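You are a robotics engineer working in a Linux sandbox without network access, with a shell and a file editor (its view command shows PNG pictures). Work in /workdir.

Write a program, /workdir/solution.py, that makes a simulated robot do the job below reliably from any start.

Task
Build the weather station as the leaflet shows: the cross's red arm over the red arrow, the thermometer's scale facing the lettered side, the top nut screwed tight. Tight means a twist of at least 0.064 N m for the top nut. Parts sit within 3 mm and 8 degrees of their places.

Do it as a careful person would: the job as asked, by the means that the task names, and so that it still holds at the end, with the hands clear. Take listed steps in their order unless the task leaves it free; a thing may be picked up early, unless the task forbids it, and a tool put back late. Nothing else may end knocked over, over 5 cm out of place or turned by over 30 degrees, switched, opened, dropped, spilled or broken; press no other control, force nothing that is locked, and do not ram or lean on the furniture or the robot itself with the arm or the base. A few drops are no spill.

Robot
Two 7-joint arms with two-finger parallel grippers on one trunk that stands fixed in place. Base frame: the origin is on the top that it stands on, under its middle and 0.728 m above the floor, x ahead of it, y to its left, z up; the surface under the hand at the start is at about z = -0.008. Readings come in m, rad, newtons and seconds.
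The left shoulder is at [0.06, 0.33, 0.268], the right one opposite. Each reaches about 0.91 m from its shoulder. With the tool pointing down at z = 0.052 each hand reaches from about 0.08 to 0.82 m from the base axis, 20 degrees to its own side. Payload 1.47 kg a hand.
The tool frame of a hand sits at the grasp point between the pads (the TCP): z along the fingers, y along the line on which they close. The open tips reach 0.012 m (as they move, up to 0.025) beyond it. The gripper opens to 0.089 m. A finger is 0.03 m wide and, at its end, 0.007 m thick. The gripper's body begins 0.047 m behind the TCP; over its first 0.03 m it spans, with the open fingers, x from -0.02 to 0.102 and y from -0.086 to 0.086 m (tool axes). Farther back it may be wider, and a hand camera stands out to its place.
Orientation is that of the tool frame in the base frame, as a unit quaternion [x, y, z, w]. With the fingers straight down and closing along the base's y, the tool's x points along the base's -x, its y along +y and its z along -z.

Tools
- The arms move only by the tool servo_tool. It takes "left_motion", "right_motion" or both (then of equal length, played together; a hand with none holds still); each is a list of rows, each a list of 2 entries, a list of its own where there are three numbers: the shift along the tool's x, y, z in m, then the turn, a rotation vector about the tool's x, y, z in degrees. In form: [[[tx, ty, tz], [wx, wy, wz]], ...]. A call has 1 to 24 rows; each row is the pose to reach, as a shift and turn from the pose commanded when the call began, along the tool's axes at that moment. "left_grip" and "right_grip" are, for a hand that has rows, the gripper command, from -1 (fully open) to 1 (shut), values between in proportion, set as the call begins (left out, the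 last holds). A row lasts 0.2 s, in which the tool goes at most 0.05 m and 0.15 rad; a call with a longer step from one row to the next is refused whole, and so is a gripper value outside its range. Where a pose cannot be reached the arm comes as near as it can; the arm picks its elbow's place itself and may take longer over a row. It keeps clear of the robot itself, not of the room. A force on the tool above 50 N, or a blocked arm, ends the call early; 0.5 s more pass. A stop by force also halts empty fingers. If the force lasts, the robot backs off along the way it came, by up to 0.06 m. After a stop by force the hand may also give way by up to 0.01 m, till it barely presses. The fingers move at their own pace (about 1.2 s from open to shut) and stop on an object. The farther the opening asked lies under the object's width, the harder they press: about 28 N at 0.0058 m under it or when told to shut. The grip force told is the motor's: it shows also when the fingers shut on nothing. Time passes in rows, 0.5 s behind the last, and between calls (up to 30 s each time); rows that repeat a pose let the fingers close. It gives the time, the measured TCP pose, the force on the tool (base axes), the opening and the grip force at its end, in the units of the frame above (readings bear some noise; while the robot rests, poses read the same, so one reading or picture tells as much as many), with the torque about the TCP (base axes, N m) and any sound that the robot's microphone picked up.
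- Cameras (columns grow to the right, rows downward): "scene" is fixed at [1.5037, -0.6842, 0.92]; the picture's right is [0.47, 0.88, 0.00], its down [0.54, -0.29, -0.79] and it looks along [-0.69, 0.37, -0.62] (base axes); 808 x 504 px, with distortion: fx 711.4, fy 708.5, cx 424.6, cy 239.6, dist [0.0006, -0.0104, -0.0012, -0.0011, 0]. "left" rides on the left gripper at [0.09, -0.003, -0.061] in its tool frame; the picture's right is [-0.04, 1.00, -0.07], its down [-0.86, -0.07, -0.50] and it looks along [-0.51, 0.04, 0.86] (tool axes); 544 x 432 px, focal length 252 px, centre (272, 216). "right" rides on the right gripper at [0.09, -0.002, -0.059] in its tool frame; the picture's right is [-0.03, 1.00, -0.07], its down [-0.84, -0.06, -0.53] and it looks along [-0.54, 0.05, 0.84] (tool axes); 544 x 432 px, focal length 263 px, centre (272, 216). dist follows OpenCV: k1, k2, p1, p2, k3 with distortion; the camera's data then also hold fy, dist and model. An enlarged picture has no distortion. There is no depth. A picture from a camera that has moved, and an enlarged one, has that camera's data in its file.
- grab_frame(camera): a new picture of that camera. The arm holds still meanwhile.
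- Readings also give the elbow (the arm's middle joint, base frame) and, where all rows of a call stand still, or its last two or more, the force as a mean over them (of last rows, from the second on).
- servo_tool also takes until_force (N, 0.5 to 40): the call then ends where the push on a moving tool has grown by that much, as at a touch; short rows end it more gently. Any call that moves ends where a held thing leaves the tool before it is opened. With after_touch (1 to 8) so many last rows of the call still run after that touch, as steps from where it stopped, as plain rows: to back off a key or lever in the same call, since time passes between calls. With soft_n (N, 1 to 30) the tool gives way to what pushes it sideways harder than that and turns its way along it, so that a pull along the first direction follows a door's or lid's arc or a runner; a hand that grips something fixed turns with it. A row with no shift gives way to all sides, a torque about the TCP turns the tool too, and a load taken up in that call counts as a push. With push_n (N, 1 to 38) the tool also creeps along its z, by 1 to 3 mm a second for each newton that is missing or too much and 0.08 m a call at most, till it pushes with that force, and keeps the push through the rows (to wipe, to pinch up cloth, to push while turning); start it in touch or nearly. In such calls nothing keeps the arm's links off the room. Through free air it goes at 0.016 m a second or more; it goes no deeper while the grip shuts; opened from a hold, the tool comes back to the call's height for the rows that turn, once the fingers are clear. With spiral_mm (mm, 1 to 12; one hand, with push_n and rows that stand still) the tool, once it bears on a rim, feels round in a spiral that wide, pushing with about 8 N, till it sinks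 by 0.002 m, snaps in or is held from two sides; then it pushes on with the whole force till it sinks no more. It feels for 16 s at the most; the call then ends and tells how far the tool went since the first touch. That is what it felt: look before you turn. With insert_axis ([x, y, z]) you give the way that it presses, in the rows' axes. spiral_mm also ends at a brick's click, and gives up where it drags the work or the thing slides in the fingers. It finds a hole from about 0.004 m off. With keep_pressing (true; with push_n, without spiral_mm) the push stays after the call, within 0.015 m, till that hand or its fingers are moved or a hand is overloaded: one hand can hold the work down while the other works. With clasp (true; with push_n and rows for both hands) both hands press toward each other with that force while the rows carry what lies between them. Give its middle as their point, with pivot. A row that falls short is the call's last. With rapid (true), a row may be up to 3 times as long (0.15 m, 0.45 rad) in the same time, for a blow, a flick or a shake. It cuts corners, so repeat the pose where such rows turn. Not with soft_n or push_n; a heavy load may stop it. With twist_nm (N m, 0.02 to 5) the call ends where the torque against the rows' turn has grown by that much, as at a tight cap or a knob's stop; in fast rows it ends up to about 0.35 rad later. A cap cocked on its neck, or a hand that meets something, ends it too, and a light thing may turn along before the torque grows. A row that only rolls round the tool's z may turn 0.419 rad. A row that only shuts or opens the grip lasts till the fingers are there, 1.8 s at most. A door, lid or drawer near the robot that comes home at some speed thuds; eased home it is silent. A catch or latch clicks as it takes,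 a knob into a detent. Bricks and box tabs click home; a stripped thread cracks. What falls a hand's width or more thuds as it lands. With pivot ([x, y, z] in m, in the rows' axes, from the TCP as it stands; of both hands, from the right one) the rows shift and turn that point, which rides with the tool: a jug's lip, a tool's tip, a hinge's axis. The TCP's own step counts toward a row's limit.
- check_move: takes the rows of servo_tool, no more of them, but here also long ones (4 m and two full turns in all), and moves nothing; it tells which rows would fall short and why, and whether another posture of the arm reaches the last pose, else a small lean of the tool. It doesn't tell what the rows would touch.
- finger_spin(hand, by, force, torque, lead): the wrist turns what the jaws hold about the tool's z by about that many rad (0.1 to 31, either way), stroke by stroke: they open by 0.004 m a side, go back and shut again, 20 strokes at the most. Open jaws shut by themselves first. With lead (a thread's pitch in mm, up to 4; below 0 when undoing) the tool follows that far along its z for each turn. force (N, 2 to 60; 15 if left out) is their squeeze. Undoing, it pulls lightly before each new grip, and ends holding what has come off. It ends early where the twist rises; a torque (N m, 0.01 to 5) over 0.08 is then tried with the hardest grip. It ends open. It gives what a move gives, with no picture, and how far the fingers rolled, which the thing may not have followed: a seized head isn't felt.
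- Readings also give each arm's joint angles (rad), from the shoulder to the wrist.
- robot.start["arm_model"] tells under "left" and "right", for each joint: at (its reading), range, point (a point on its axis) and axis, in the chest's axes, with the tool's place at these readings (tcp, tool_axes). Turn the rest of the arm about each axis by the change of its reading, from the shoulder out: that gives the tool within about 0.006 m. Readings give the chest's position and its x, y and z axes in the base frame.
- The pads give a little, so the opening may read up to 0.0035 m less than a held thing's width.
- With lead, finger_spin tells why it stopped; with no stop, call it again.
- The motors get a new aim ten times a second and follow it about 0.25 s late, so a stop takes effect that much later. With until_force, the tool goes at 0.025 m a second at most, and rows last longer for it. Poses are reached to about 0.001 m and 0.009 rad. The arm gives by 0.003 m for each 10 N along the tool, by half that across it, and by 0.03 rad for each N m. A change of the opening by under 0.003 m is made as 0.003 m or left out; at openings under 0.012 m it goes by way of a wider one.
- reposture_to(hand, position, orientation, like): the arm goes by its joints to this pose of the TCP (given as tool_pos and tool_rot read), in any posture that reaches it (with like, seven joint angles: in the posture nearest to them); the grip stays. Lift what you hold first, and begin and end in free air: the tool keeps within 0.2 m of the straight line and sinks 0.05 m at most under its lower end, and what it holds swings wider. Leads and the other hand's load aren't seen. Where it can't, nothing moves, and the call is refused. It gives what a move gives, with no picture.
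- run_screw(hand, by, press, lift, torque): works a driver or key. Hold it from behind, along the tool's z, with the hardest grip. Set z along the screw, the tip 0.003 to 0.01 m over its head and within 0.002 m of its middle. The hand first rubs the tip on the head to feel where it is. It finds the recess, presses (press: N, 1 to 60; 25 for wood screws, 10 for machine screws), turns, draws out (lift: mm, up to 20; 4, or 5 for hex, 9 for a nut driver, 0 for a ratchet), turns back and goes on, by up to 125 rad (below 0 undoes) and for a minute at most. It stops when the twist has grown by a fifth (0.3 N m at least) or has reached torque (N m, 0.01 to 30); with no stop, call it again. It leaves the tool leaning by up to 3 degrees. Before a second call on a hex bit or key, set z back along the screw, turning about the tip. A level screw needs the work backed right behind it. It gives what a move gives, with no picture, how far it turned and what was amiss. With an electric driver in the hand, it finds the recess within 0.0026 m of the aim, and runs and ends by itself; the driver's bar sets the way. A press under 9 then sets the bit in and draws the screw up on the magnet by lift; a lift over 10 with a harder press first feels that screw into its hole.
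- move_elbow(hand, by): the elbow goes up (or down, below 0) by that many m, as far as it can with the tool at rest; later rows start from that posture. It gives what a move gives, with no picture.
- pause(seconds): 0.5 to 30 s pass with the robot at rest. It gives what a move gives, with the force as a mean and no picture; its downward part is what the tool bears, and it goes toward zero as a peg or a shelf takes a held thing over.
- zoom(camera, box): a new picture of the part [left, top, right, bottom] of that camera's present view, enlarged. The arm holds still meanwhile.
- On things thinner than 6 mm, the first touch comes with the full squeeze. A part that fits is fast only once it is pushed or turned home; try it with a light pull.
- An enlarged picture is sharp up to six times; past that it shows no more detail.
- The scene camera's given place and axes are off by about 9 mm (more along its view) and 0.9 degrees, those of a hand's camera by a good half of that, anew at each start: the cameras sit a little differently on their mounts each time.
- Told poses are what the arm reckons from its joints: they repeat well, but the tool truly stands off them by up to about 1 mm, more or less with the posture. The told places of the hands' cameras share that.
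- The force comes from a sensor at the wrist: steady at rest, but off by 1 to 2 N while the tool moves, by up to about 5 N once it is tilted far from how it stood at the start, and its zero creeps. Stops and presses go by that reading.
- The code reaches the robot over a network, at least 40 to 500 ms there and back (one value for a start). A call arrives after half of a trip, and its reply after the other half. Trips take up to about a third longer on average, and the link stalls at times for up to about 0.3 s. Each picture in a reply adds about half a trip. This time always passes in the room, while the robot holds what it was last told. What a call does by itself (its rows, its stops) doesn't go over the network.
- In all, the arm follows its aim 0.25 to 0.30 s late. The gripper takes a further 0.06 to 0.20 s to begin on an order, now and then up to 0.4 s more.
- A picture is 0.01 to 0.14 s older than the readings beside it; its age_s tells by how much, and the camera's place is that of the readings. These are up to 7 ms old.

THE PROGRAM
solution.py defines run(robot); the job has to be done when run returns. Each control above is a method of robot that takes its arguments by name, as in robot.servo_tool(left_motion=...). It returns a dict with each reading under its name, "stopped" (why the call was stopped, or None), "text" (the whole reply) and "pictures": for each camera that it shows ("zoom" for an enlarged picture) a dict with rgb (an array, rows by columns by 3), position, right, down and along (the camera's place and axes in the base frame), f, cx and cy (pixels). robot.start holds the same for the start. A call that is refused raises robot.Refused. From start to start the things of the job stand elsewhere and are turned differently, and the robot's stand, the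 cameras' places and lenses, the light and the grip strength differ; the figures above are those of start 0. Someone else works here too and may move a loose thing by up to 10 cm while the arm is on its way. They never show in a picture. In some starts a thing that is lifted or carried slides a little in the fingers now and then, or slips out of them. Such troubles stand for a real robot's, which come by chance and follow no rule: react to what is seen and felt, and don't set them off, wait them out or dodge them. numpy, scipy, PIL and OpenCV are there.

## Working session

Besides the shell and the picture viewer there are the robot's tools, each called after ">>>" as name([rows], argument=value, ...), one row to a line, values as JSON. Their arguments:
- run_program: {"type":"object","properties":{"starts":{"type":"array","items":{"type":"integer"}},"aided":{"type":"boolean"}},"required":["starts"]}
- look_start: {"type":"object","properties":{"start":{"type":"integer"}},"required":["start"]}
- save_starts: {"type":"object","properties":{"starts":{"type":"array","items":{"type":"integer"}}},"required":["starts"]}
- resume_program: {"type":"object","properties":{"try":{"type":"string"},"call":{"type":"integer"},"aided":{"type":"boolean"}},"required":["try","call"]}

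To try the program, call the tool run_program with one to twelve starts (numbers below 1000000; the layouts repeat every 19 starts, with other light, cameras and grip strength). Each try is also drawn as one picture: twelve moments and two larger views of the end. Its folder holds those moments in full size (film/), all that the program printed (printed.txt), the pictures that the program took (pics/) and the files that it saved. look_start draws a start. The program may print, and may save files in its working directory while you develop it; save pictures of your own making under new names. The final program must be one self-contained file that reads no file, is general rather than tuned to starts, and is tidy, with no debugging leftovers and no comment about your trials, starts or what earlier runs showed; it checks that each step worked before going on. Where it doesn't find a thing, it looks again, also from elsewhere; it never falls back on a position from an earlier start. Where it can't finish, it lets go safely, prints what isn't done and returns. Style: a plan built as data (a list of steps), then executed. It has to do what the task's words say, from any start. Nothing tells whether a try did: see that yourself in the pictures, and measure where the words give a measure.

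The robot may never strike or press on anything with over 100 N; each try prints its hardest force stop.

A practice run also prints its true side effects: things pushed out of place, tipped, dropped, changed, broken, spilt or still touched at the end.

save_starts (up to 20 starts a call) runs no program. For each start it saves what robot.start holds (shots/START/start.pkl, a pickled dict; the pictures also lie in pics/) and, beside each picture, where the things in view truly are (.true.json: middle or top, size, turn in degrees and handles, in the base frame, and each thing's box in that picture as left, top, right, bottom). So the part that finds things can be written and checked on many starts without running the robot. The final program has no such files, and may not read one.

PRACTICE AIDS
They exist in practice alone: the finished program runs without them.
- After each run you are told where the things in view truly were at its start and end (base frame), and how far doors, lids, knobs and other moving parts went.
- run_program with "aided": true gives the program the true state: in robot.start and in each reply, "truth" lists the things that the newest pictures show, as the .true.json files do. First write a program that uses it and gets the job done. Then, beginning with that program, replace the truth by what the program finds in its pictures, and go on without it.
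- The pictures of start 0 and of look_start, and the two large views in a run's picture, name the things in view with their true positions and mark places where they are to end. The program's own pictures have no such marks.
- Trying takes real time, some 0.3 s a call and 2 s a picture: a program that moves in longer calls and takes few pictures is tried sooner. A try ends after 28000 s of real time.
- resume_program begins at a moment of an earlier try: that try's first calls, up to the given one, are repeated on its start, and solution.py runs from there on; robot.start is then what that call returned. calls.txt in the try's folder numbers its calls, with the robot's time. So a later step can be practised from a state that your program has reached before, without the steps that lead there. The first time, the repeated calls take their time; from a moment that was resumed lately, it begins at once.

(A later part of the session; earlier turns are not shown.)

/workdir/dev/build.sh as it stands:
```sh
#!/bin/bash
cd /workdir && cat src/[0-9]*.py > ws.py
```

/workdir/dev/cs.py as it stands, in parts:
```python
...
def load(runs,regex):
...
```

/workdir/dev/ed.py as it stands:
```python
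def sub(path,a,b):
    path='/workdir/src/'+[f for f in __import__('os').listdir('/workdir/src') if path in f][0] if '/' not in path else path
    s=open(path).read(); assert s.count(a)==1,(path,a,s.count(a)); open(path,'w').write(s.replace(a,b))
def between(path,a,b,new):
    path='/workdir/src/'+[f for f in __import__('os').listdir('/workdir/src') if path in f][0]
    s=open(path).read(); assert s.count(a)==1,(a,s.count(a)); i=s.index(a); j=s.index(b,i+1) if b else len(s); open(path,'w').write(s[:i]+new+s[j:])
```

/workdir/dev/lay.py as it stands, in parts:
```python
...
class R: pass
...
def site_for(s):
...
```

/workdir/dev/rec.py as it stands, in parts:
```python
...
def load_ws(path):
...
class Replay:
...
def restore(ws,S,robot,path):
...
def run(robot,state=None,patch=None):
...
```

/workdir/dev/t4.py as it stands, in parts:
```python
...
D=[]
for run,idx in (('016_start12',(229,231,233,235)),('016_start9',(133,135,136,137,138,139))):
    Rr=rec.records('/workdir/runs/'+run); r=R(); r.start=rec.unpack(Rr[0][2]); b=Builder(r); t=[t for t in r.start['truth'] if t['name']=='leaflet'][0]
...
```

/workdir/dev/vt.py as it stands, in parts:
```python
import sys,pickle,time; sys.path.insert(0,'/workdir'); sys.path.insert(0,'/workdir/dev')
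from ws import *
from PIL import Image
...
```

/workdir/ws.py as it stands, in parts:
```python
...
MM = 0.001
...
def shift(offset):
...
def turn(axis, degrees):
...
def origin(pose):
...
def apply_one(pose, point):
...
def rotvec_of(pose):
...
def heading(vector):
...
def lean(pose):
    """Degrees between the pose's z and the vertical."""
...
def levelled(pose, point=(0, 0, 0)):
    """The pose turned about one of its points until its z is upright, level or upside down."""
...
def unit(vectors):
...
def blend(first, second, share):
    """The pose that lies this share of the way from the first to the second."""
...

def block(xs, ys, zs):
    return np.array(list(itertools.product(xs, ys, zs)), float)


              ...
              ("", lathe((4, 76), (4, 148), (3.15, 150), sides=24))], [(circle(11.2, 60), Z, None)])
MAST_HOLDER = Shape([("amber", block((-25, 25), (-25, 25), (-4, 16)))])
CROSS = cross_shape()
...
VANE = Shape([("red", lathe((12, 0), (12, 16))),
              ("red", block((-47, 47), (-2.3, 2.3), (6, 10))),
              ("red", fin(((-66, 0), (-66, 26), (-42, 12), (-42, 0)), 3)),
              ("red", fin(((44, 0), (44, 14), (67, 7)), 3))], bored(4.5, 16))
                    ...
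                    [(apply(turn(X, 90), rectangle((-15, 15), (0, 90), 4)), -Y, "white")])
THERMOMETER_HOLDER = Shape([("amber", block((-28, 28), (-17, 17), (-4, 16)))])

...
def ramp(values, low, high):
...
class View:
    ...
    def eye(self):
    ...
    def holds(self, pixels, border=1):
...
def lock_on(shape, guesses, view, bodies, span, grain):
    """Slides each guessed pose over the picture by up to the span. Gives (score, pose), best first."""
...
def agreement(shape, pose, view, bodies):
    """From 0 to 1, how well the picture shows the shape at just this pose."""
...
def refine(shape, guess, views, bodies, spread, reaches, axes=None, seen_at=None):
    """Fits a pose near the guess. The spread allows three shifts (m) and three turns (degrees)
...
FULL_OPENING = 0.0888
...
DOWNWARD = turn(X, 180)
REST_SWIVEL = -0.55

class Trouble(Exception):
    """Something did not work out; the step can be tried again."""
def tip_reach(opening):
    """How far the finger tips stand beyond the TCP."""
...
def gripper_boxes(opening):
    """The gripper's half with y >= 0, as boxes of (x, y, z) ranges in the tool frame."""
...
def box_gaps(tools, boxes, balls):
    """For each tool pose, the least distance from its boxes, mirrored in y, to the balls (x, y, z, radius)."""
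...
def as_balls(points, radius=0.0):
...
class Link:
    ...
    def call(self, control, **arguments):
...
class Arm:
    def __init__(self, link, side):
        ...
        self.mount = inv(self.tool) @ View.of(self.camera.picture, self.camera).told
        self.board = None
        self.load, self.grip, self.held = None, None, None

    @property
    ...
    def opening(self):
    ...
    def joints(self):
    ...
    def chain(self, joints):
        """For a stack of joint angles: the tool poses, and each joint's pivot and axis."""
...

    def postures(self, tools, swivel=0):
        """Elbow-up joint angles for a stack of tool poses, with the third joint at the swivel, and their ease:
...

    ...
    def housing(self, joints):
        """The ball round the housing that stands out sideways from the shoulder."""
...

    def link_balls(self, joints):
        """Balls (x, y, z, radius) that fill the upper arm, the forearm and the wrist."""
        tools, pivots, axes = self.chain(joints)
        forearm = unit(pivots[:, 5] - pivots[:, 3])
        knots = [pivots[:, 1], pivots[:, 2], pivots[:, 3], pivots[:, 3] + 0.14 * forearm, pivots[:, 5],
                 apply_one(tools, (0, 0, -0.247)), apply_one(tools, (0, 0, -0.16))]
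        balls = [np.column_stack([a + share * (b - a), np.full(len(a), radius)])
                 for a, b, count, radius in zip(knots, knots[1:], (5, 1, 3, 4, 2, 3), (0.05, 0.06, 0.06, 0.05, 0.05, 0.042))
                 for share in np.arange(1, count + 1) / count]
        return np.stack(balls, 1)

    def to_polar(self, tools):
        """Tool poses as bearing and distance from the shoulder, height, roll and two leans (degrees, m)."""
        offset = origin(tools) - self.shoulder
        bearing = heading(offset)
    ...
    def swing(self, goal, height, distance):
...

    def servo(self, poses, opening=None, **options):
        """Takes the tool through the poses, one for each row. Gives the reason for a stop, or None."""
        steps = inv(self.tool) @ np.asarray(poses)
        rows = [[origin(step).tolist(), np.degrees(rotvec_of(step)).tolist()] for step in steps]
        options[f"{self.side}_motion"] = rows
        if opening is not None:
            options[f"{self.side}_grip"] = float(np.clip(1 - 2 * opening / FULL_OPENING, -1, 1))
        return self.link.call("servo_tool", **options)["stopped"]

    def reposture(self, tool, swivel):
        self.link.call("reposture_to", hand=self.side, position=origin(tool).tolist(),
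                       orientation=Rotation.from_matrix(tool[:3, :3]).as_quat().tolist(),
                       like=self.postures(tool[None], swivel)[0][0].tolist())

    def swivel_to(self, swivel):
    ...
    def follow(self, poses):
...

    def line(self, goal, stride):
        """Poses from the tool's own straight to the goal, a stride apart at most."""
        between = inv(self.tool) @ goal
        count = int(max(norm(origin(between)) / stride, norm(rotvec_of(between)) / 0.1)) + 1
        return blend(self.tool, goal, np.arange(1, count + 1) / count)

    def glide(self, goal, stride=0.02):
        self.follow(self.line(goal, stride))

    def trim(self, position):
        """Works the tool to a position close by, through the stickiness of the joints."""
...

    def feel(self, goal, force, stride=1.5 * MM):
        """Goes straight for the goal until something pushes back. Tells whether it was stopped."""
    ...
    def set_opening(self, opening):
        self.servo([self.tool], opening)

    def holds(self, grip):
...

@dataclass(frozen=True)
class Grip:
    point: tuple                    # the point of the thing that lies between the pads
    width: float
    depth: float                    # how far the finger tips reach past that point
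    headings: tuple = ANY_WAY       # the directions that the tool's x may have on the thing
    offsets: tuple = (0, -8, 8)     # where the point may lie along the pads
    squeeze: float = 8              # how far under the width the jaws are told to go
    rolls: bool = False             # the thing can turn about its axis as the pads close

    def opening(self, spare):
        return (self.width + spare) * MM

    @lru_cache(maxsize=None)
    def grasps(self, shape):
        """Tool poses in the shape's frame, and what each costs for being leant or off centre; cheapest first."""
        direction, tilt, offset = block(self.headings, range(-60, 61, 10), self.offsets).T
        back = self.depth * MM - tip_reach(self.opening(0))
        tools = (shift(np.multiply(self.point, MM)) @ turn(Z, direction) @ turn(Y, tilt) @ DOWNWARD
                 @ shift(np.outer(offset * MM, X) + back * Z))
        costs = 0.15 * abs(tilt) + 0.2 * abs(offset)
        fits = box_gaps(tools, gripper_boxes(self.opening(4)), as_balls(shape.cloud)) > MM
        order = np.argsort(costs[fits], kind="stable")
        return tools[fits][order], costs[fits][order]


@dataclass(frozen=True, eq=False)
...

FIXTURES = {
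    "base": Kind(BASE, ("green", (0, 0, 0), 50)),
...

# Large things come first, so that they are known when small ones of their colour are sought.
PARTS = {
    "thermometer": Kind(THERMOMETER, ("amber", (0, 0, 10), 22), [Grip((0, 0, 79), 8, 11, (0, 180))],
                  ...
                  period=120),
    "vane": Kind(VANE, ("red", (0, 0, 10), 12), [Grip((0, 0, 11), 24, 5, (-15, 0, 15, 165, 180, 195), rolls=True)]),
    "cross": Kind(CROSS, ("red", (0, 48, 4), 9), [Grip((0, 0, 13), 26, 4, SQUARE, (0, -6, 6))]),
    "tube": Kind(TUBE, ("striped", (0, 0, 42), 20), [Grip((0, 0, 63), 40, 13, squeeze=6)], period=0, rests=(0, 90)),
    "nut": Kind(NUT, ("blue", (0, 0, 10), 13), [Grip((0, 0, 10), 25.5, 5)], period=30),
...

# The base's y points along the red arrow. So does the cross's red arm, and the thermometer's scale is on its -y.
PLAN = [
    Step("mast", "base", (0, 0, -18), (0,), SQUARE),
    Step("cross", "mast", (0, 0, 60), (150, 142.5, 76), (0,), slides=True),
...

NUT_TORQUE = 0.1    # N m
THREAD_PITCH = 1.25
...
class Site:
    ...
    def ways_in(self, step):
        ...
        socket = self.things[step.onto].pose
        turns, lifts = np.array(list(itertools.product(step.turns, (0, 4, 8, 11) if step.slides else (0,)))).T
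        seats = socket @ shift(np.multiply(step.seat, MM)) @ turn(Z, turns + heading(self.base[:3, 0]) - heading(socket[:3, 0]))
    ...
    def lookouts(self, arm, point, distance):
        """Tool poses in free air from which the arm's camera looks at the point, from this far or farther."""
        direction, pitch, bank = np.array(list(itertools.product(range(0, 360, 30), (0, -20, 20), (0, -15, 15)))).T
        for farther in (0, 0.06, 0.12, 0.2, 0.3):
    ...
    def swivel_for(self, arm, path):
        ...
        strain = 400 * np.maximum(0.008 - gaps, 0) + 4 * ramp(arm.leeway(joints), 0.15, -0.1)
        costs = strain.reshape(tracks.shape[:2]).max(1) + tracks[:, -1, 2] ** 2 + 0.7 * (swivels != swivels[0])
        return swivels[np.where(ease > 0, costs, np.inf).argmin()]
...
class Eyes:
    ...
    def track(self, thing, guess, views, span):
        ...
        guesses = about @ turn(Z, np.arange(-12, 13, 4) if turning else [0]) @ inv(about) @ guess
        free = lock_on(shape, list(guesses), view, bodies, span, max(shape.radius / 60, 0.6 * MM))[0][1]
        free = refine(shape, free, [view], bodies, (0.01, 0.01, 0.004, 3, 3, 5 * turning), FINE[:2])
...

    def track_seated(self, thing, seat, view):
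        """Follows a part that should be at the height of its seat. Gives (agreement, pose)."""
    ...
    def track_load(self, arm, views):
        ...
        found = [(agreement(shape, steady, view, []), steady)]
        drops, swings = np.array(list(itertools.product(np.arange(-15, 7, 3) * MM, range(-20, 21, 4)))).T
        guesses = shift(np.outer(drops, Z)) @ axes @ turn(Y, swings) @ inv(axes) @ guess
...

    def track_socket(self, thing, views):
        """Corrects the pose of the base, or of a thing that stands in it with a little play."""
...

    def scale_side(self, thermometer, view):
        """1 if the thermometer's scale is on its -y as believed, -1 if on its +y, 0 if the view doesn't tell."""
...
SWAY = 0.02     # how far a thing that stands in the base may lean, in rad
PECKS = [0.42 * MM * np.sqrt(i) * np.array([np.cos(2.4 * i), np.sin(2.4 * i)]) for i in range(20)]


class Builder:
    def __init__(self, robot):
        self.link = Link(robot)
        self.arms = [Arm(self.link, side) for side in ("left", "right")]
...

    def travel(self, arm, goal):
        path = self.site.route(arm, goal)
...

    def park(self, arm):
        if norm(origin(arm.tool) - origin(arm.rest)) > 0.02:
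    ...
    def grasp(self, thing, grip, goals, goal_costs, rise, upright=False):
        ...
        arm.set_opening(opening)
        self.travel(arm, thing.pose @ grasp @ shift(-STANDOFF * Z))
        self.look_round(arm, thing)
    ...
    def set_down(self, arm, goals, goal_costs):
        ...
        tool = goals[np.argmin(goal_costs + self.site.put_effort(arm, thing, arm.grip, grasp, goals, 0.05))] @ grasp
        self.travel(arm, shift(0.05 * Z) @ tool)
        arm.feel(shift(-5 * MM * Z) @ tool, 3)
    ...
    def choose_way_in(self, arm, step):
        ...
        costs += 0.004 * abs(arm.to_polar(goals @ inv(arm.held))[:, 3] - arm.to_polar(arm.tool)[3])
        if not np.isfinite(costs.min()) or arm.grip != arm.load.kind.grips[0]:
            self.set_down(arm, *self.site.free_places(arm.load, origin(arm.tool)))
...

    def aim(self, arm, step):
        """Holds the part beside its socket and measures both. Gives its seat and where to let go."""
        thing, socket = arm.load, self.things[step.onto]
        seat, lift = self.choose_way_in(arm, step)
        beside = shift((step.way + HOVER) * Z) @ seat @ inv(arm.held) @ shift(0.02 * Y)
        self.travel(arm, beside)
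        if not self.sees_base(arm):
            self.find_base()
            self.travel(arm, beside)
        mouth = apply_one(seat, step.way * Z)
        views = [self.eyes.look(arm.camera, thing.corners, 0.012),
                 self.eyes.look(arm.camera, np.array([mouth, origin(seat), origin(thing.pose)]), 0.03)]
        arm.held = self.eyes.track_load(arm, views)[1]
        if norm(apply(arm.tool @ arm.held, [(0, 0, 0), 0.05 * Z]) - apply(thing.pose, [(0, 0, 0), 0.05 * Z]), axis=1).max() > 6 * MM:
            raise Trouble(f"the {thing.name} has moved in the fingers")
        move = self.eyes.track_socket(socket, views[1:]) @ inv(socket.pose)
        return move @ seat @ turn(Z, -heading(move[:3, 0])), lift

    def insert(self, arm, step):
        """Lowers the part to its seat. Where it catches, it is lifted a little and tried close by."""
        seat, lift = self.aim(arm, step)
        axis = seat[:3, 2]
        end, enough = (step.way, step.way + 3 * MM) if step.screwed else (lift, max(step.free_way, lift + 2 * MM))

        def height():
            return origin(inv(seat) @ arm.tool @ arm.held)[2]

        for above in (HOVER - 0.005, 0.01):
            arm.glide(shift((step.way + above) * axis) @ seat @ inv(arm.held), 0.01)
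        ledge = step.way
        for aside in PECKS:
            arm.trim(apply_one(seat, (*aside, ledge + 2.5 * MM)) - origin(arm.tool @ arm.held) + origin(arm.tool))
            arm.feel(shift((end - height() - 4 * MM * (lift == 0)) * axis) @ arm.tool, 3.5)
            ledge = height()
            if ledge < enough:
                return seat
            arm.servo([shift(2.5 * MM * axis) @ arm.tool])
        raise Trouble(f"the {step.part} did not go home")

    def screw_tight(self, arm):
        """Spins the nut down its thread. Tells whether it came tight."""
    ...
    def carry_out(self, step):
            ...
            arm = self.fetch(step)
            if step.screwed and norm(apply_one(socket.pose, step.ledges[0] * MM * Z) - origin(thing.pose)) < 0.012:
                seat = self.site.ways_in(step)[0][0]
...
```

View /workdir/dev/v.png

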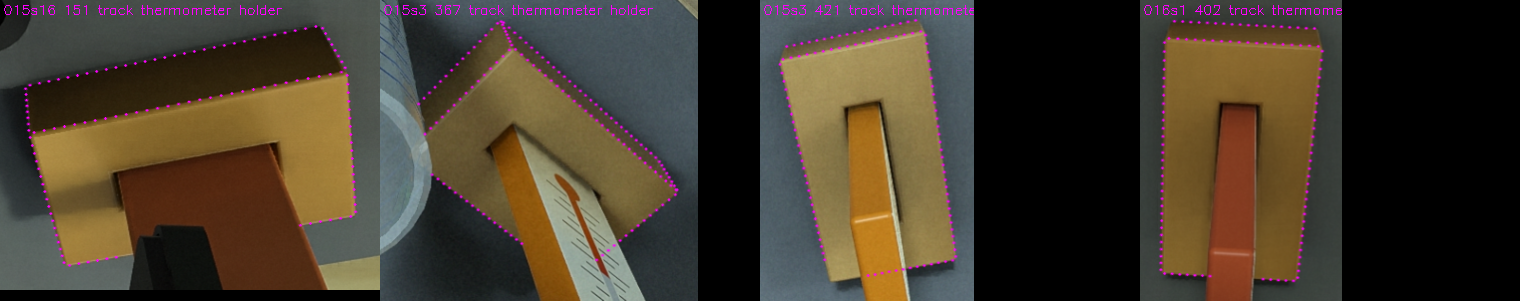

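```bash
cd /workdir/dev && cat > e1.py <<'E'
from ed import *
sub('20_sh','block((-28, 28), (-17, 17), (-4, 16))','block((-30, 30), (-18, 18), (-4, 13))')
sub('20_sh','block((-25, 25), (-25, 25), (-4, 16))','block((-25, 25), (-25, 25), (-4, 15.5))')
# grips
sub('50_plan','''    rolls: bool = False             # the thing can turn about its axis as the pads close
''','''    rolls: bool = False             # the thing can turn about its axis as the pads close
    banks: tuple = (0,)             # how the pads may stand aslant to its faces
''')
between('50_plan','        direction, tilt, offset = block','        order = np.argsort','''        direction, tilt, bank, offset = block(self.headings, range(-60, 61, 10), self.banks, self.offsets).T
        back = self.depth * MM - tip_reach(self.opening(0))
        tools = (shift(np.multiply(self.point, MM)) @ turn(Z, direction) @ turn(Y, tilt) @ turn(X, bank) @ DOWNWARD
                 @ shift(np.outer(offset * MM, X) + back * Z))
        costs = 0.15 * (abs(tilt) + abs(bank)) + 0.2 * abs(offset)
        boxes = gripper_boxes(self.opening(4 + max(self.banks) / 2))
        fits = box_gaps(tools, boxes, as_balls(shape.cloud)) > MM
''')
sub('50_plan','''    "vane": Kind(VANE, ("red", (0, 0, 10), 12), [Grip((0, 0, 11), 24, 5, (-15, 0, 15, 165, 180, 195), rolls=True)]),
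''','''    "vane": Kind(VANE, ("red", (0, 0, 10), 12),
                 [Grip((0, 0, 11), 24, 5, (-15, 0, 15, 165, 180, 195), rolls=True), *FINS]),
''')
sub('50_plan','''
# Large things come first''','''FINS = [Grip((x, 0, z), 3, 4, (0, 180), (0,), banks=(-20, 0, 20)) for x, z in ((48, 11), (-56, 15))]

# Large things come first''')
# arm
sub('40_arm','REST_SWIVEL = -0.55','WORK_SWIVEL, REST_SWIVEL = -0.25, -0.55')
sub('40_arm','def postures(self, tools, swivel=0)','def postures(self, tools, swivel=WORK_SWIVEL)')
sub('60_site','tracks[:, -1, 2] ** 2','(tracks[:, -1, 2] - WORK_SWIVEL) ** 2')
between('40_arm','    def link_balls(self, joints):','    def to_polar','''    def link_balls(self, joints):
        """Balls (x, y, z, radius) that fill the cranked upper arm, the forearm and the wrist."""
        tools, pivots, axes = self.chain(joints)
        crank = self.housing(joints)[:, 0, :3] - self.shoulder
        upper_arm, forearm = unit(pivots[:, 2] - self.shoulder), unit(pivots[:, 5] - pivots[:, 3])
        knots = [self.shoulder + 1.2 * crank + 0.03 * upper_arm, self.shoulder + crank + 0.1 * upper_arm,
                 self.shoulder + 0.2 * upper_arm, pivots[:, 2], pivots[:, 3], pivots[:, 3] + 0.14 * forearm,
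                 pivots[:, 5], apply_one(tools, (0, 0, -0.247)), apply_one(tools, (0, 0, -0.16))]
        counts, radii = (2, 3, 2, 1, 3, 4, 2, 3), (0.058, 0.058, 0.055, 0.06, 0.06, 0.05, 0.05, 0.042)
        return np.stack([as_balls(a + share * (b - a), radius)
                         for a, b, count, radius in zip(knots, knots[1:], counts, radii)
                         for share in np.arange(1, count + 1) / count], 1)

''')
sub('40_arm','tools, pivots, axes = self.chain(joints)\n        crank','tools, pivots, _ = self.chain(joints)\n        crank')
sub('40_arm','        self.board = None\n','        self.board = None\n        self.lag = np.eye(4)\n')
between('40_arm','    def servo(self','    def reposture','''    def servo(self, poses, opening=None, **options):
        """Takes the tool through the poses, one for each row. Gives the reason for a stop, or None.
        Rows count from the pose last commanded, which the tool misses by a small lag."""
        steps = inv(self.tool @ self.lag) @ np.asarray(poses)
        rows = [[origin(step).tolist(), np.degrees(rotvec_of(step)).tolist()] for step in steps]
        options[f"{self.side}_motion"] = rows
        if opening is not None:
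            options[f"{self.side}_grip"] = float(np.clip(1 - 2 * opening / FULL_OPENING, -1, 1))
        stopped = self.link.call("servo_tool", **options)["stopped"]
        trust = 0 if stopped else 0.8 * ramp(norm(origin(steps[-1])), 0.1, 0)
        self.lag = blend(np.eye(4), inv(self.tool) @ poses[-1], trust)
        return stopped

''')
between('40_arm','    def trim(self','    def feel','')
sub('40_arm','self.servo([self.tool], opening)','self.servo([self.tool @ self.lag], opening)')
between('40_arm','    def line(self','    def glide','''    def line(self, goal, stride):
        """Poses from the one last commanded straight to the goal, a stride apart at most."""
        start = self.tool @ self.lag
        between = inv(start) @ goal
        count = int(max(norm(origin(between)) / stride, norm(rotvec_of(between)) / 0.1)) + 1
        return blend(start, goal, np.arange(1, count + 1) / count)

''')
# steps
between('50_plan','@dataclass(frozen=True)\nclass Step','FIXTURES =','''@dataclass(frozen=True)
class Step:
    part: str
    onto: str                       # the thing that takes the part; the figures are in its frame
    seat: tuple                     # where the part's foot ends
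    ledges: dict                    # the heights at which its foot may catch on the way in, and its play there
    turns: tuple = ANY_WAY          # how the part may be turned against the base
    slides: bool = False            # it may be let go short of its seat, and slides home
    screwed: bool = False

    @property
    def way(self):
        """The metres from the first ledge to the seat."""
        return (max(self.ledges) - self.seat[2]) * MM

    @property
    def free_way(self):
        """The metres above the seat from which nothing can hold the part up."""
        return (min(self.ledges) - self.seat[2] - 4.5) * MM

    def play(self, height):
        """The metres of play at the ledge that lies nearest to so many metres above the seat."""
        return self.ledges[min(self.ledges, key=lambda ledge: abs(ledge - self.seat[2] - height / MM))] * MM


''')
between('50_plan','PLAN = [','NUT_TORQUE','''ROD = {150: 1.2, 142.5: 0.5}
PLAN = [
    Step("mast", "base", (0, 0, -18), {0: 0.7}, SQUARE),
    Step("cross", "mast", (0, 0, 60), {150: 2.5, 76: 0.7}, (0,), slides=True),
    Step("lower spacer", "mast", (0, 0, 76), ROD, slides=True),
    Step("vane", "mast", (0, 0, 92), ROD, slides=True),
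    Step("upper spacer", "mast", (0, 0, 108), ROD, slides=True),
    Step("rotor", "mast", (0, 0, 124), ROD, slides=True),
    Step("nut", "mast", (0, 0, 142), {150: 1}, screwed=True),
    Step("tube", "base", (-105, 0, -18), {0: 0.6}),
    Step("funnel", "tube", (0, 0, 65), {75: 0.6}),
    Step("thermometer", "base", (105, 0, -18), {0: 0.55}, (0,)),
]

''')
sub('50_plan','''# The base's y points along the red arrow. So does the cross's red arm, and the thermometer's scale is on its -y.
ROD = {150: 1.2, 142.5: 0.5}
''','''ROD = {150: 1.2, 142.5: 0.5}

# The base's y points along the red arrow. So does the cross's red arm, and the thermometer's scale is on its -y.
''')
sub('80_b','step.ledges[0] * MM','max(step.ledges) * MM')
between('80_b','PECKS = [','\n\nclass Builder','''PECKS = 14
SPOTS = block(*[np.arange(-3.5, 3.6, 0.25) * MM] * 2, [0])     # where a socket may truly lie, from where it is seen
HITS = ramp(cdist(SPOTS, SPOTS), 0.9 * MM, 0.1 * MM)           # how likely an aim at one spot finds it at another
''')
between('80_b','    def travel(self','    def park','''    def travel(self, arm, goal, *onward):
        """Takes the tool to the goal, in a posture that also suits the poses that come after it."""
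        path = self.site.route(arm, goal)
        arm.swivel_to(self.site.swivel_for(arm, [*path, *onward]))
        arm.follow(path)
        if arm.load:
            arm.load.pose = arm.tool @ arm.held

''')
sub('80_b','self.travel(arm, thing.pose @ grasp @ shift(-STANDOFF * Z))','self.travel(arm, thing.pose @ grasp @ shift(-STANDOFF * Z), thing.pose @ grasp)')
sub('80_b','self.travel(arm, shift(0.05 * Z) @ tool)','self.travel(arm, shift(0.05 * Z) @ tool, tool)')
sub('80_b','''        if not np.isfinite(costs.min()) or arm.grip != arm.load.kind.grips[0]:''','''        askew = step.screwed and lean(arm.held @ DOWNWARD) > 5
        if askew or arm.grip != arm.load.kind.grips[0] or not np.isfinite(costs.min()):''')
between('80_b','    def aim(self','    def screw_tight','''    def aim(self, arm, step):
        """Holds the part to either side of its socket and measures both. Gives its seat and where to let go."""
        thing, socket = arm.load, self.things[step.onto]
        seat, lift = self.choose_way_in(arm, step)
        hovers = shift((step.way + HOVER) * Z) @ seat @ inv(arm.held) @ shift(np.outer((0.02, -0.02, 0), Y))
        roomy = np.isfinite(self.site.put_effort(arm, thing, arm.grip, np.eye(4), hovers, 0)) | (False, False, True)
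        first, *others = hovers[roomy][:2]
        self.travel(arm, first, seat @ inv(arm.held))
        if not self.sees_base(arm):
            self.find_base()
            self.travel(arm, first)

        def look():
            marks = [origin(seat), apply_one(seat, step.way * Z), origin(arm.tool @ arm.held)]
            return self.eyes.look(arm.camera, np.array(marks), 0.03)

        views = [look()]
        before = arm.held
        arm.held = self.eyes.track_load(arm, [self.eyes.look(arm.camera, thing.corners, 0.012), *views])[1]
        if max(norm(apply_one(arm.held - before, point)) for point in (0 * Z, 0.05 * Z)) > 6 * MM:
            raise Trouble(f"the {thing.name} has moved in the fingers")
        for tool in others:
            arm.glide(tool, 0.01)
            views.append(look())
        move = self.eyes.track_socket(socket, views, arm) @ inv(socket.pose)
        return move @ seat @ turn(Z, -heading(move[:3, 0])), lift

    def insert(self, arm, step):
        """Lowers the part to its seat. Where it catches, it is lifted a little and tried at the next likeliest spot."""
        seat, lift = self.aim(arm, step)
        enough = step.way + 3 * MM if step.screwed else max(step.free_way, lift + 2 * MM)
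        end = step.way - 4 * MM if step.screwed else lift or -4 * MM

        def tool(spot, height):
            return seat @ shift(spot + height * Z) @ inv(arm.held)

        arm.glide(tool(0 * Z, step.way + HOVER - 5 * MM), 0.01)
        height, odds = step.way + 3 * MM, (1 + (norm(SPOTS, axis=1) / MM) ** 2) ** -2.5
        for _ in range(PECKS):
            spot = SPOTS[np.argmax(HITS @ odds)]
            arm.glide(tool(spot, height + 2 * MM), 0.008)
            if not arm.feel(tool(spot, max(end, step.free_way - 2 * MM)), 2.5, 0.7 * MM):
                arm.feel(tool(spot, end), 3.5)
            foot = origin(inv(seat) @ arm.tool @ arm.held)
            spot, height = foot * (1, 1, 0), foot[2]
            if not arm.holds(arm.grip):
                raise Trouble(f"the {step.part} has left the fingers")
            if height < enough:
                return seat
            odds *= 0.15 + ramp(norm(SPOTS - spot, axis=1) - step.play(height), -0.4 * MM, 0.2 * MM)
            arm.servo([tool(spot, height + 2 * MM)])
        raise Trouble(f"the {step.part} did not go home")

''')
between('70_eyes','    def track_socket','    def scale_side','''    def track_socket(self, thing, views, arm):
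        """Corrects the pose of the base, or of a thing that stands in it with a little play, past the arm's load."""
        tilt = 0.1 if thing.name == "base" else 1
        spread = (0.001, 0.001, 0.0004, tilt, tilt, 3 * tilt * (thing.kind.period > 0))
        views = [replace(view, limbs=[*view.limbs, (arm.load.shape, view.told @ inv(arm.mount) @ arm.held)])
                 for view in views]
        bodies = self.site.bodies(thing, arm.load)
        return refine(thing.shape, thing.pose, views, bodies, spread, (5 * MM, *FINE), thing.pose)

''')
between('70_eyes','        free = lock_on(shape, list(guesses), view, bodies, span','    def track_seated','''        locked = lock_on(shape, list(guesses), view, bodies, span, max(shape.radius / 60, 0.6 * MM))[0][1]
        free = refine(shape, locked, [view], bodies, (0.01, 0.01, 0.004, 3, 3, 5 * turning), FINE[:2])
        free = refine(shape, free, views, bodies, (0.005, 0.005, 0.005, 6, 6, 3 * turning), FINE)
        found = [(agreement(shape, free, view, bodies) - 0.06, free)]
        for pose in (locked, free):
            whole = thing.kind.packed if lean(pose) < 20 else shape
            pose = self.site.laid(whole, levelled(pose, shape.middle), shape.middle, view)
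            pose = refine(shape, pose, views, bodies, (0.005, 0.005, 0.0004, *[thing.kind.play] * 2, 3 * turning), FINE)
            found.append((agreement(shape, pose, view, bodies), pose))
        return max(found, key=by_score)

''')
E
PYTHONPATH=. python e1.py && bash build.sh && cat > t1.py <<'E'
from lay import *
b=site_for(0)
for a in b.arms: print((a.pivots-a.shoulder).round(3)[:4], a.link_balls(a.joints[None])[0,:8].round(3))
E
python t1.py | head -14; (python pl.py 0 1 2 3 4 5 6 7 8 > /tmp/a.txt & python pl.py 9 10 11 12 13 14 15 16 17 18 > /tmp/b.txt; wait; cat /tmp/a.txt /tmp/b.txt)
```

```text
[[ 0.     0.     0.   ]
 [ 0.     0.     0.   ]
 [-0.045  0.041  0.287]
 [-0.005  0.009  0.298]] [[-0.006  0.279  0.331  0.058]
 [-0.006  0.289  0.366  0.058]
 [ 0.006  0.312  0.398  0.058]
 [ 0.018  0.335  0.431  0.058]
 [ 0.03   0.358  0.464  0.058]
 [ 0.023  0.365  0.509  0.055]
 [ 0.016  0.371  0.555  0.055]
 [ 0.055  0.339  0.565  0.06 ]]
[[ 0.     0.     0.   ]
 [ 0.     0.     0.   ]
 [-0.084 -0.164  0.228]Traceback (most recent call last):
  File "/workdir/dev/pl.py", line 6, in <module>
    pl=b.site.plan_transfer(th,th.kind.grips[0],goals,costs,st.way+HOVER,st.screwed); rel=''
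  File "/workdir/ws.py", line 1062, in plan_transfer
    grasps, grasp_costs = grip.grasps(thing.shape)
                          ~~~~~~~~~~~^^^^^^^^^^^^^
  File "/workdir/ws.py", line 838, in grasps
    direction, tilt, bank, offset = block(self.headings, range(-60, 61, 10), self.banks, self.offsets).T
                                    ~~~~~^^^^^^^^^^^^^^^^^^^^^^^^^^^^^^^^^^^^^^^^^^^^^^^^^^^^^^^^^^^^^
TypeError: block() takes 3 positional arguments but 4 were given
Traceback (most recent call last):
  File "/workdir/dev/pl.py", line 6, in <module>
    pl=b.site.plan_transfer(th,th.kind.grips[0],goals,costs,st.way+HOVER,st.screwed); rel=''
  File "/workdir/ws.py", line 1062, in plan_transfer
    grasps, grasp_costs = grip.grasps(thing.shape)
                          ~~~~~~~~~~~^^^^^^^^^^^^^
  File "/workdir/ws.py", line 838, in grasps
    direction, tilt, bank, offset = block(self.headings, range(-60, 61, 10), self.banks, self.offsets).T
                                    ~~~~~^^^^^^^^^^^^^^^^^^^^^^^^^^^^^^^^^^^^^^^^^^^^^^^^^^^^^^^^^^^^^
TypeError: block() takes 3 positional arguments but 4 were given
```

```bash
cd /workdir/dev && cat > e1.py <<'E'
from ed import *
sub('20_sh','''def block(xs, ys, zs):
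    return np.array(list(itertools.product(xs, ys, zs)), float)''','''def block(*ranges):
    """Every combination of one number from each range; with three pairs, the corners of a box."""
    return np.array(list(itertools.product(*ranges)), float)''')
sub('60_site','np.array(list(itertools.product(step.turns, (0, 4, 8, 11) if step.slides else (0,)))).T','block(step.turns, (0, 4, 8, 11) if step.slides else (0,)).T')
sub('60_site','np.array(list(itertools.product(range(0, 360, 30), (0, -20, 20), (0, -15, 15)))).T','block(range(0, 360, 30), (0, -20, 20), (0, -15, 15)).T')
sub('70_eyes','np.array(list(itertools.product(np.arange(-15, 7, 3) * MM, range(-20, 21, 4)))).T','block(np.arange(-24, 7, 3) * MM, range(-20, 21, 4)).T')
sub('80_b','height, odds = step.way + 3 * MM','height, odds = step.way + 6 * MM')
E
PYTHONPATH=. python e1.py && bash build.sh; (python pl.py 0 1 2 3 4 5 6 7 8 > /tmp/a.txt & python pl.py 9 10 11 12 13 14 15 16 17 18 > /tmp/b.txt; wait; cat /tmp/a.txt /tmp/b.txt)
cat > st.py <<'E'
"""st.load(RUN, call) -> Builder (current ws) in the state saved at that call"""
from lay import *; import rec,ws
def load(run,n,upto=None):
    r=R(); r.start=None; plan=list(ws.PLAN); b=rec.restore(ws,{},r,f'/workdir/runs/{run}/state_{n:04d}.pkl'); ws.PLAN[:]=plan
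    return b
E
cat > t1.py <<'E'
from st import *
b=load('016_start9',429); arm=b.arms[1]; th=arm.load
goals,c=b.site.free_places(th,origin(b.site.base)); e=c+b.site.put_effort(arm,th,arm.grip,inv(arm.held),goals,.05)
goal=shift(.05*Z)@goals[e.argmin()]@inv(arm.held); print(e.min(),arm.to_polar(arm.tool).round(2),arm.to_polar(goal).round(2),arm.joints)
for h in np.arange(.06,.52,.07):
    p=arm.swing(goal,h,1); E=arm.postures(p)[1]; _,H,L=b.site.room(arm,p,gripper_boxes(arm.opening),b.site.obstacles(arm,th),-1); print(round(h,2),len(p),E.min().round(1),E.argmin(),(H*1e3).round(0)[:12],(L*1e3).round(0)[:12])
E
python t1.py
```

```text
0 mas:r cro:l low:r van:l upp:r ~~~~rot:r20n ~nut:l10 tub:l fun:r20 ~the:l10 10s
1 mas:r cro:r low:r van:r10 upp:r rot:r nut:r tub:r fun:r the:r 3s
2 mas:r cro:r20 low:r van:r upp:l rot:l nut:l tub:l fun:l the:l 3s
3 mas:r cro:r20 low:r van:r upp:l rot:l nut:l tub:l fun:l the:l 2s
4 mas:r cro:r low:l VANE! upp:r rot:r nut:r tub:l40 fun:l the:r 6s
5 mas:r cro:r20 low:r van:r upp:l rot:l nut:l tub:l fun:l the:l 3s
6 mas:r cro:r low:r van:r upp:l rot:l nut:l tub:l fun:l the:l 4s
7 mas:r cro:r low:r van:r upp:l rot:l nut:r tub:l fun:l the:l 3s
8 mas:r cro:r low:r van:r upp:l rot:l nut:l tub:l fun:l the:l 3s
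9 mas:r cro:r low:r ~~van:r22n upp:r rot:r ~nut:r20 tub:r fun:r the:r 8s
10 mas:r cro:r low:r van:r20 upp:r rot:r ~nut:l tub:r fun:r the:r 4s
11 mas:r cro:l low:r van:r upp:l rot:l nut:l tub:l10 fun:l the:l 3s
12 mas:r cro:r low:r VANE! upp:r rot:r nut:r tub:r fun:r the:r 4s
13 mas:r cro:r low:r van:r upp:l rot:l nut:l tub:l fun:l the:l 3s
14 mas:r cro:r low:r ~~van:r20n upp:r rot:r nut:r tub:r fun:r the:r 4s
15 mas:r cro:r20 low:r van:r upp:l rot:l nut:l tub:l fun:l the:l 2s
16 mas:r cro:r low:r van:r upp:l rot:l nut:l tub:l fun:r the:l 4s
17 mas:r cro:r low:r van:r upp:r rot:r nut:r tub:r fun:r the:r 3s
18 mas:r cro:r low:r10 van:r upp:l rot:l nut:l tub:l fun:l25 the:l 3s
2.173997481521407 [ 45.8    0.35   0.19  55.9  -16.46  10.92] [ -7.93   0.58   0.08  67.93 -18.53   7.51] [ 0.342 -0.223  0.585  2.337 -0.15   1.22  -0.805]
0.06 17 3.5 0 [38. 40. 40. 40. 35. 33. 40. 40. 40. 29. 21. 22.] [120. 136. 149. 144. 138. 132. 126. 119. 112. 105.  98.  91.]
0.13 19 3.5 0 [38. 40. 40. 40. 40. 40. 40. 40. 40. 40. 23. 21.] [120. 139. 150. 145. 140. 135. 129. 122. 116. 109. 102.  95.]
0.2 21 3.5 0 [40. 40. 40. 40. 40. 40. 40. 40. 40. 40. 35. 34.] [122. 142. 152. 147. 142. 137. 131. 125. 118. 112. 104.  98.]
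0.27 26 3.5 0 [35. 40. 40. 40. 40. 40. 40. 40. 40. 40. 40. 40.] [122. 143. 161. 159. 156. 151. 147. 142. 136. 130. 124. 117.]
0.34 31 1.4 21 [35. 40. 40. 40. 40. 40. 40. 40. 40. 40. 40. 40.] [122. 143. 162. 162. 162. 160. 158. 154. 150. 145. 139. 134.]
0.41 35 -1.0 22 [36. 40. 40. 40. 40. 40. 40. 40. 40. 40. 40. 40.] [123. 144. 162. 162. 162. 161. 159. 161. 158. 154. 149. 144.]
0.48 40 -1.0 19 [36. 40. 40. 40. 40. 40. 40. 40. 40. 40. 40. 40.] [123. 143. 162. 162. 162. 161. 159. 157. 154. 156. 157. 153.]
```

```bash
cd /workdir/dev && sed -i 's/\[:12\],(L.*/[-12:])/' t1.py && python t1.py | head -5; cat > why.py <<'E'
"""why.py layout part gripindex : best pick options and what limits them"""
from lay import *
def why(b,th,gi,n=6):
  gr=th.kind.grips[gi]; G,C=gr.grasps(th.shape); tools=th.pose@G; op=gr.opening(10)
  for arm in b.arms:
    pol=arm.to_polar(tools)
    if pol[0,1]>.9: continue
    r=np.array([b.site.room(arm,t,gripper_boxes(op),b.site.obstacles(arm),-1) for t in [tools, tools @ shift(-STANDOFF * Z), tools @ shift(-0.025 * Z), shift(0.05 * Z) @ tools]]).min(0)
    q=np.min([r[0]-1,(r[1]-.0015)*300,r[2]*100],0)
    for i in np.argsort(-q)[:n]: print(' ',th.name,gi,arm.side,pol[i].round(2),'cost %.1f ease %.1f hand %.1f link %.0f'%(C[i],r[0,i],r[1,i]*1e3,r[2,i]*1e3))
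if __name__=='__main__':
    b=site_for(int(sys.argv[1]))
    for gi in sys.argv[3:]: why(b,b.things[sys.argv[2]],int(gi),3)
E
python why.py 4 vane 0 1 2; python why.py 12 vane 1 2; python why.py 9 vane 0 1; python why.py 14 vane 0 1; python why.py 4 tube 0;
```

```text
2.173997481521407 [ 45.8    0.35   0.19  55.9  -16.46  10.92] [ -7.93   0.58   0.08  67.93 -18.53   7.51] [ 0.342 -0.223  0.585  2.337 -0.15   1.22  -0.805]
0.06 17 3.5 0 [33. 40. 40. 40. 29. 21. 22. 10. 13. 23. 40. 37.]
0.13 19 3.5 0 [40. 40. 40. 23. 21. 24. 24. 37. 40. 34. 31. 37.]
0.2 21 3.5 0 [40. 35. 34. 40. 40. 40. 40. 40. 40. 36. 31. 37.]
0.27 26 3.5 0 [40. 40. 40. 40. 40. 40. 40. 40. 40. 35. 31. 37.]
  vane 0 left [-3.7310e+01  8.9000e-01  3.0000e-02 -1.0269e+02  0.0000e+00  0.0000e+00] cost 0.0 ease -1.0 hand 5.1 link 102
  vane 0 left [-3.731e+01  8.900e-01  3.000e-02 -8.769e+01 -0.000e+00  0.000e+00] cost 0.0 ease -1.0 hand 5.0 link 102
  vane 0 left [-3.731e+01  8.900e-01  3.000e-02 -7.269e+01 -0.000e+00  0.000e+00] cost 0.0 ease -1.0 hand 5.0 link 102
  vane 0 right [ 9.620e+00  7.100e-01  3.000e-02  3.038e+01  2.023e+01 -3.451e+01] cost 7.6 ease 0.6 hand 2.4 link -8
  vane 0 right [ 9.6200e+00  7.1000e-01  3.0000e-02 -1.4962e+02  2.0230e+01 -3.4510e+01] cost 7.6 ease 0.6 hand 2.4 link -8
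  vane 0 right [ 9.490e+00  7.100e-01  3.000e-02  3.051e+01  1.523e+01 -2.584e+01] cost 4.5 ease 2.0 hand -0.9 link -9
  vane 1 left [-4.04e+01  8.90e-01  3.00e-02 -8.46e+01 -0.00e+00  0.00e+00] cost 0.0 ease -1.0 hand 4.2 link 66
  vane 1 left [-4.04e+01  8.90e-01  3.00e-02  9.54e+01  0.00e+00 -0.00e+00] cost 0.0 ease -1.0 hand 4.2 link 66
  vane 1 left [-4.017e+01  8.900e-01  3.000e-02 -8.483e+01 -9.960e+00 -9.000e-01] cost 1.5 ease -1.0 hand 3.8 link 89
  vane 1 right [ 7.430e+00  6.800e-01  3.000e-02  4.757e+01 -1.349e+01 -1.476e+01] cost 3.0 ease 3.2 hand 2.2 link -5
  vane 1 right [ 7.4300e+00  6.8000e-01  3.0000e-02 -1.3243e+02 -1.3490e+01 -1.4760e+01] cost 3.0 ease 2.0 hand 2.2 link -5
  vane 1 right [ 7.2200e+00  6.8000e-01  3.0000e-02 -1.3399e+02 -6.4100e+00 -2.1330e+01] cost 4.5 ease 2.3 hand -0.4 link -2
  vane 2 left [-3.369e+01  8.900e-01  4.000e-02 -9.131e+01  0.000e+00  0.000e+00] cost 0.0 ease -1.0 hand 5.0 link 135
  vane 2 left [-3.369e+01  8.900e-01  4.000e-02  8.869e+01 -0.000e+00 -0.000e+00] cost 0.0 ease -1.0 hand 5.0 link 135
  vane 2 left [-3.346e+01  8.900e-01  4.000e-02 -9.154e+01 -1.000e+01  2.700e-01] cost 1.5 ease -1.0 hand 5.0 link 138
  vane 2 right [ 1.280e+01  7.400e-01  3.000e-02  3.679e+01  3.800e+00 -3.533e+01] cost 7.5 ease 1.8 hand -0.6 link -10
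  vane 2 right [ 1.2800e+01  7.4000e-01  3.0000e-02 -1.4321e+02  3.8000e+00 -3.5330e+01] cost 7.5 ease 1.8 hand -0.6 link -10
  vane 2 right [ 12.96   0.75   0.04  38.48  -2.31 -27.9 ] cost 6.0 ease 2.3 hand 1.3 link -11
  vane 1 right [-2.787e+01  7.400e-01  3.000e-02 -7.913e+01  3.770e+00 -1.964e+01] cost 3.0 ease 3.4 hand 2.2 link -0
  vane 1 right [-2.7870e+01  7.4000e-01  3.0000e-02  1.0087e+02  3.7700e+00 -1.9640e+01] cost 3.0 ease 3.4 hand 2.2 link -0
  vane 1 right [-2.813e+01  7.400e-01  3.000e-02 -8.064e+01  1.329e+01 -1.787e+01] cost 4.5 ease 3.1 hand -0.4 link -5
  vane 2 right [-3.4860e+01  7.6000e-01  3.0000e-02  1.1328e+02 -2.0930e+01 -2.8720e+01] cost 7.5 ease 2.8 hand -0.6 link -6
  vane 2 right [-3.486e+01  7.600e-01  3.000e-02 -6.672e+01 -2.093e+01 -2.872e+01] cost 7.5 ease 2.8 hand -0.6 link -6
  vane 2 right [-3.5080e+01  7.6000e-01  3.0000e-02  1.1164e+02 -1.1890e+01 -2.5340e+01] cost 6.0 ease 2.8 hand 1.3 link -7
  vane 0 right [-3.4950e+01  7.2000e-01  3.0000e-02 -1.2305e+02  2.5150e+01 -1.6360e+01] cost 6.1 ease 2.3 hand 3.1 link -4
  vane 0 right [-3.495e+01  7.200e-01  3.000e-02  5.695e+01  2.515e+01 -1.636e+01] cost 6.1 ease 2.3 hand 3.1 link -4
  vane 0 right [-3.5190e+01  7.2000e-01  3.0000e-02 -1.2281e+02  3.3620e+01 -2.1670e+01] cost 7.6 ease 1.4 hand 2.4 link -4
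  vane 1 right [-3.8830e+01  7.0000e-01  3.0000e-02 -1.0773e+02  1.3590e+01 -2.4470e+01] cost 6.0 ease 2.2 hand 2.4 link 7
  vane 1 right [-3.883e+01  7.000e-01  3.000e-02  7.227e+01  1.359e+01 -2.447e+01] cost 6.0 ease 2.2 hand 2.4 link 7
  vane 1 right [-3.907e+01  7.000e-01  3.000e-02  7.066e+01  2.285e+01 -2.721e+01] cost 7.5 ease 1.2 hand 2.5 link 5
  vane 0 right [-2.186e+01  7.400e-01  3.000e-02  6.886e+01  2.798e+01 -1.082e+01] cost 4.5 ease 1.0 hand -0.9 link -12
  vane 0 right [-2.1860e+01  7.4000e-01  3.0000e-02 -1.1114e+02  2.7980e+01 -1.0820e+01] cost 4.5 ease 1.0 hand -0.9 link -12
  vane 0 right [-2.136e+01  7.400e-01  3.000e-02  6.836e+01  2.789e+01 -1.106e+01] cost 6.1 ease 0.9 hand 3.1 link -12
  vane 1 right [-2.481e+01  7.300e-01  3.000e-02  8.681e+01 -1.110e+00 -1.997e+01] cost 3.0 ease 3.1 hand 2.2 link 14
  vane 1 right [-2.481e+01  7.300e-01  3.000e-02 -9.319e+01 -1.110e+00 -1.997e+01] cost 3.0 ease 3.1 hand 2.2 link 14
  vane 1 right [-2.507e+01  7.300e-01  3.000e-02 -9.469e+01  8.550e+00 -2.056e+01] cost 4.5 ease 3.2 hand -0.4 link 13
  tube 0 left [-8.591e+01  1.000e-01  6.000e-02 -5.009e+01  4.602e+01  3.850e+01] cost 9.0 ease 1.6 hand 5.0 link 23
  tube 0 left [-8.077e+01  1.100e-01  6.000e-02  4.770e+00 -4.160e+00  4.983e+01] cost 9.1 ease 1.5 hand 5.0 link 49
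  tube 0 left [-8.116e+01  1.000e-01  7.000e-02  5.160e+00 -5.390e+00  5.976e+01] cost 10.6 ease 1.9 hand 3.1 link 48
  tube 0 right [ 8.7490e+01  5.6000e-01  6.0000e-02 -1.1849e+02  2.6370e+01 -1.4310e+01] cost 6.1 ease 2.0 hand 5.0 link 10
  tube 0 right [ 8.730e+01  5.600e-01  6.000e-02 -1.033e+02  3.893e+01 -9.200e+00] cost 7.6 ease 1.9 hand 5.0 link 33
  tube 0 right [ 8.7910e+01  5.7000e-01  7.0000e-02 -1.0391e+02  3.8830e+01 -9.6100e+00] cost 6.0 ease 1.9 hand 3.6 link 31
```

```bash
cd /workdir/dev && sed -i 's/^from ws import \*/from ws import *\nnp.set_printoptions(suppress=True,linewidth=200)/' vt.py && cat > t1.py <<'E'
import rec,numpy as np,io,contextlib
np.set_printoptions(suppress=True,linewidth=200)
d='/workdir/runs/016_start9'; ws=rec.load_ws(d+'/ws_used.py'); r=rec.Replay(d,430)
o=ws.Site.route
def route(self,arm,goal):
    try: return o(self,arm,goal)
    except ws.Trouble:
        print(arm.to_polar(arm.tool).round(2),arm.to_polar(goal).round(2),arm.joints)
        for h in np.arange(.06,.42,.07):
            p=arm.swing(goal,h,1); E=arm.postures(p)[1]; _,H,L=self.room(arm,p,ws.gripper_boxes(arm.opening),self.obstacles(arm,arm.load),-1); print(round(h,2),len(p),E.min().round(1),E.argmin(),(H*1e3).astype(int),(L.min()*1e3).round(0))
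        raise rec.End
ws.Site.route=route
try: ws.run(r)
except rec.End: pass
E
python t1.py | tail -8
```

```text
The rotor is in its place.
[ 45.77   0.35   0.06  55.93 -16.46  10.91] [ -7.81   0.58   0.08 -52.19  15.8   12.26] [ 0.318  0.089  0.613  2.473 -0.407  0.874 -0.534]
0.06 26 2.8 0 [-3 -6  0  9 14  4 -2  2  0  6 21 26 21 16 16 10  4  8 17 20 19 15 17 27 37 40] 49.0
0.13 30 2.8 0 [-1 -1  8 18 28 38 31 20 14 13 14 14 21 34 40 37 22 13  9 15 19 29 34 26 19 20 31 40 40 40] 51.0
0.2 35 2.8 0 [-1 -2  8 17 29 40 40 40 40 40 40 40 40 40 40 40 40 40 40 40 40 38 32 32 37 40 40 40 40 40 40 40 40 40 40] 51.0
0.27 40 2.6 32 [-2 -1  8 17 29 40 40 40 40 40 40 40 40 40 40 40 40 40 40 40 40 40 40 40 40 40 40 40 40 40 40 40 40 40 40 40 40 40 40 40] 51.0
0.34 44 -0.1 34 [-2 -1  8 17 30 40 40 40 40 40 40 40 40 40 40 40 40 40 40 40 40 40 40 40 40 40 40 40 40 40 40 40 40 40 40 40 40 40 40 40 40 40 40 40] 48.0
0.41 49 -1.0 33 [-1 -1  8 17 29 40 40 40 40 40 40 40 40 40 40 40 40 40 40 40 40 40 40 40 40 40 40 40 40 40 40 40 40 40 40 40 40 40 40 40 40 40 40 40 40 40 40 40 40] 39.0
```

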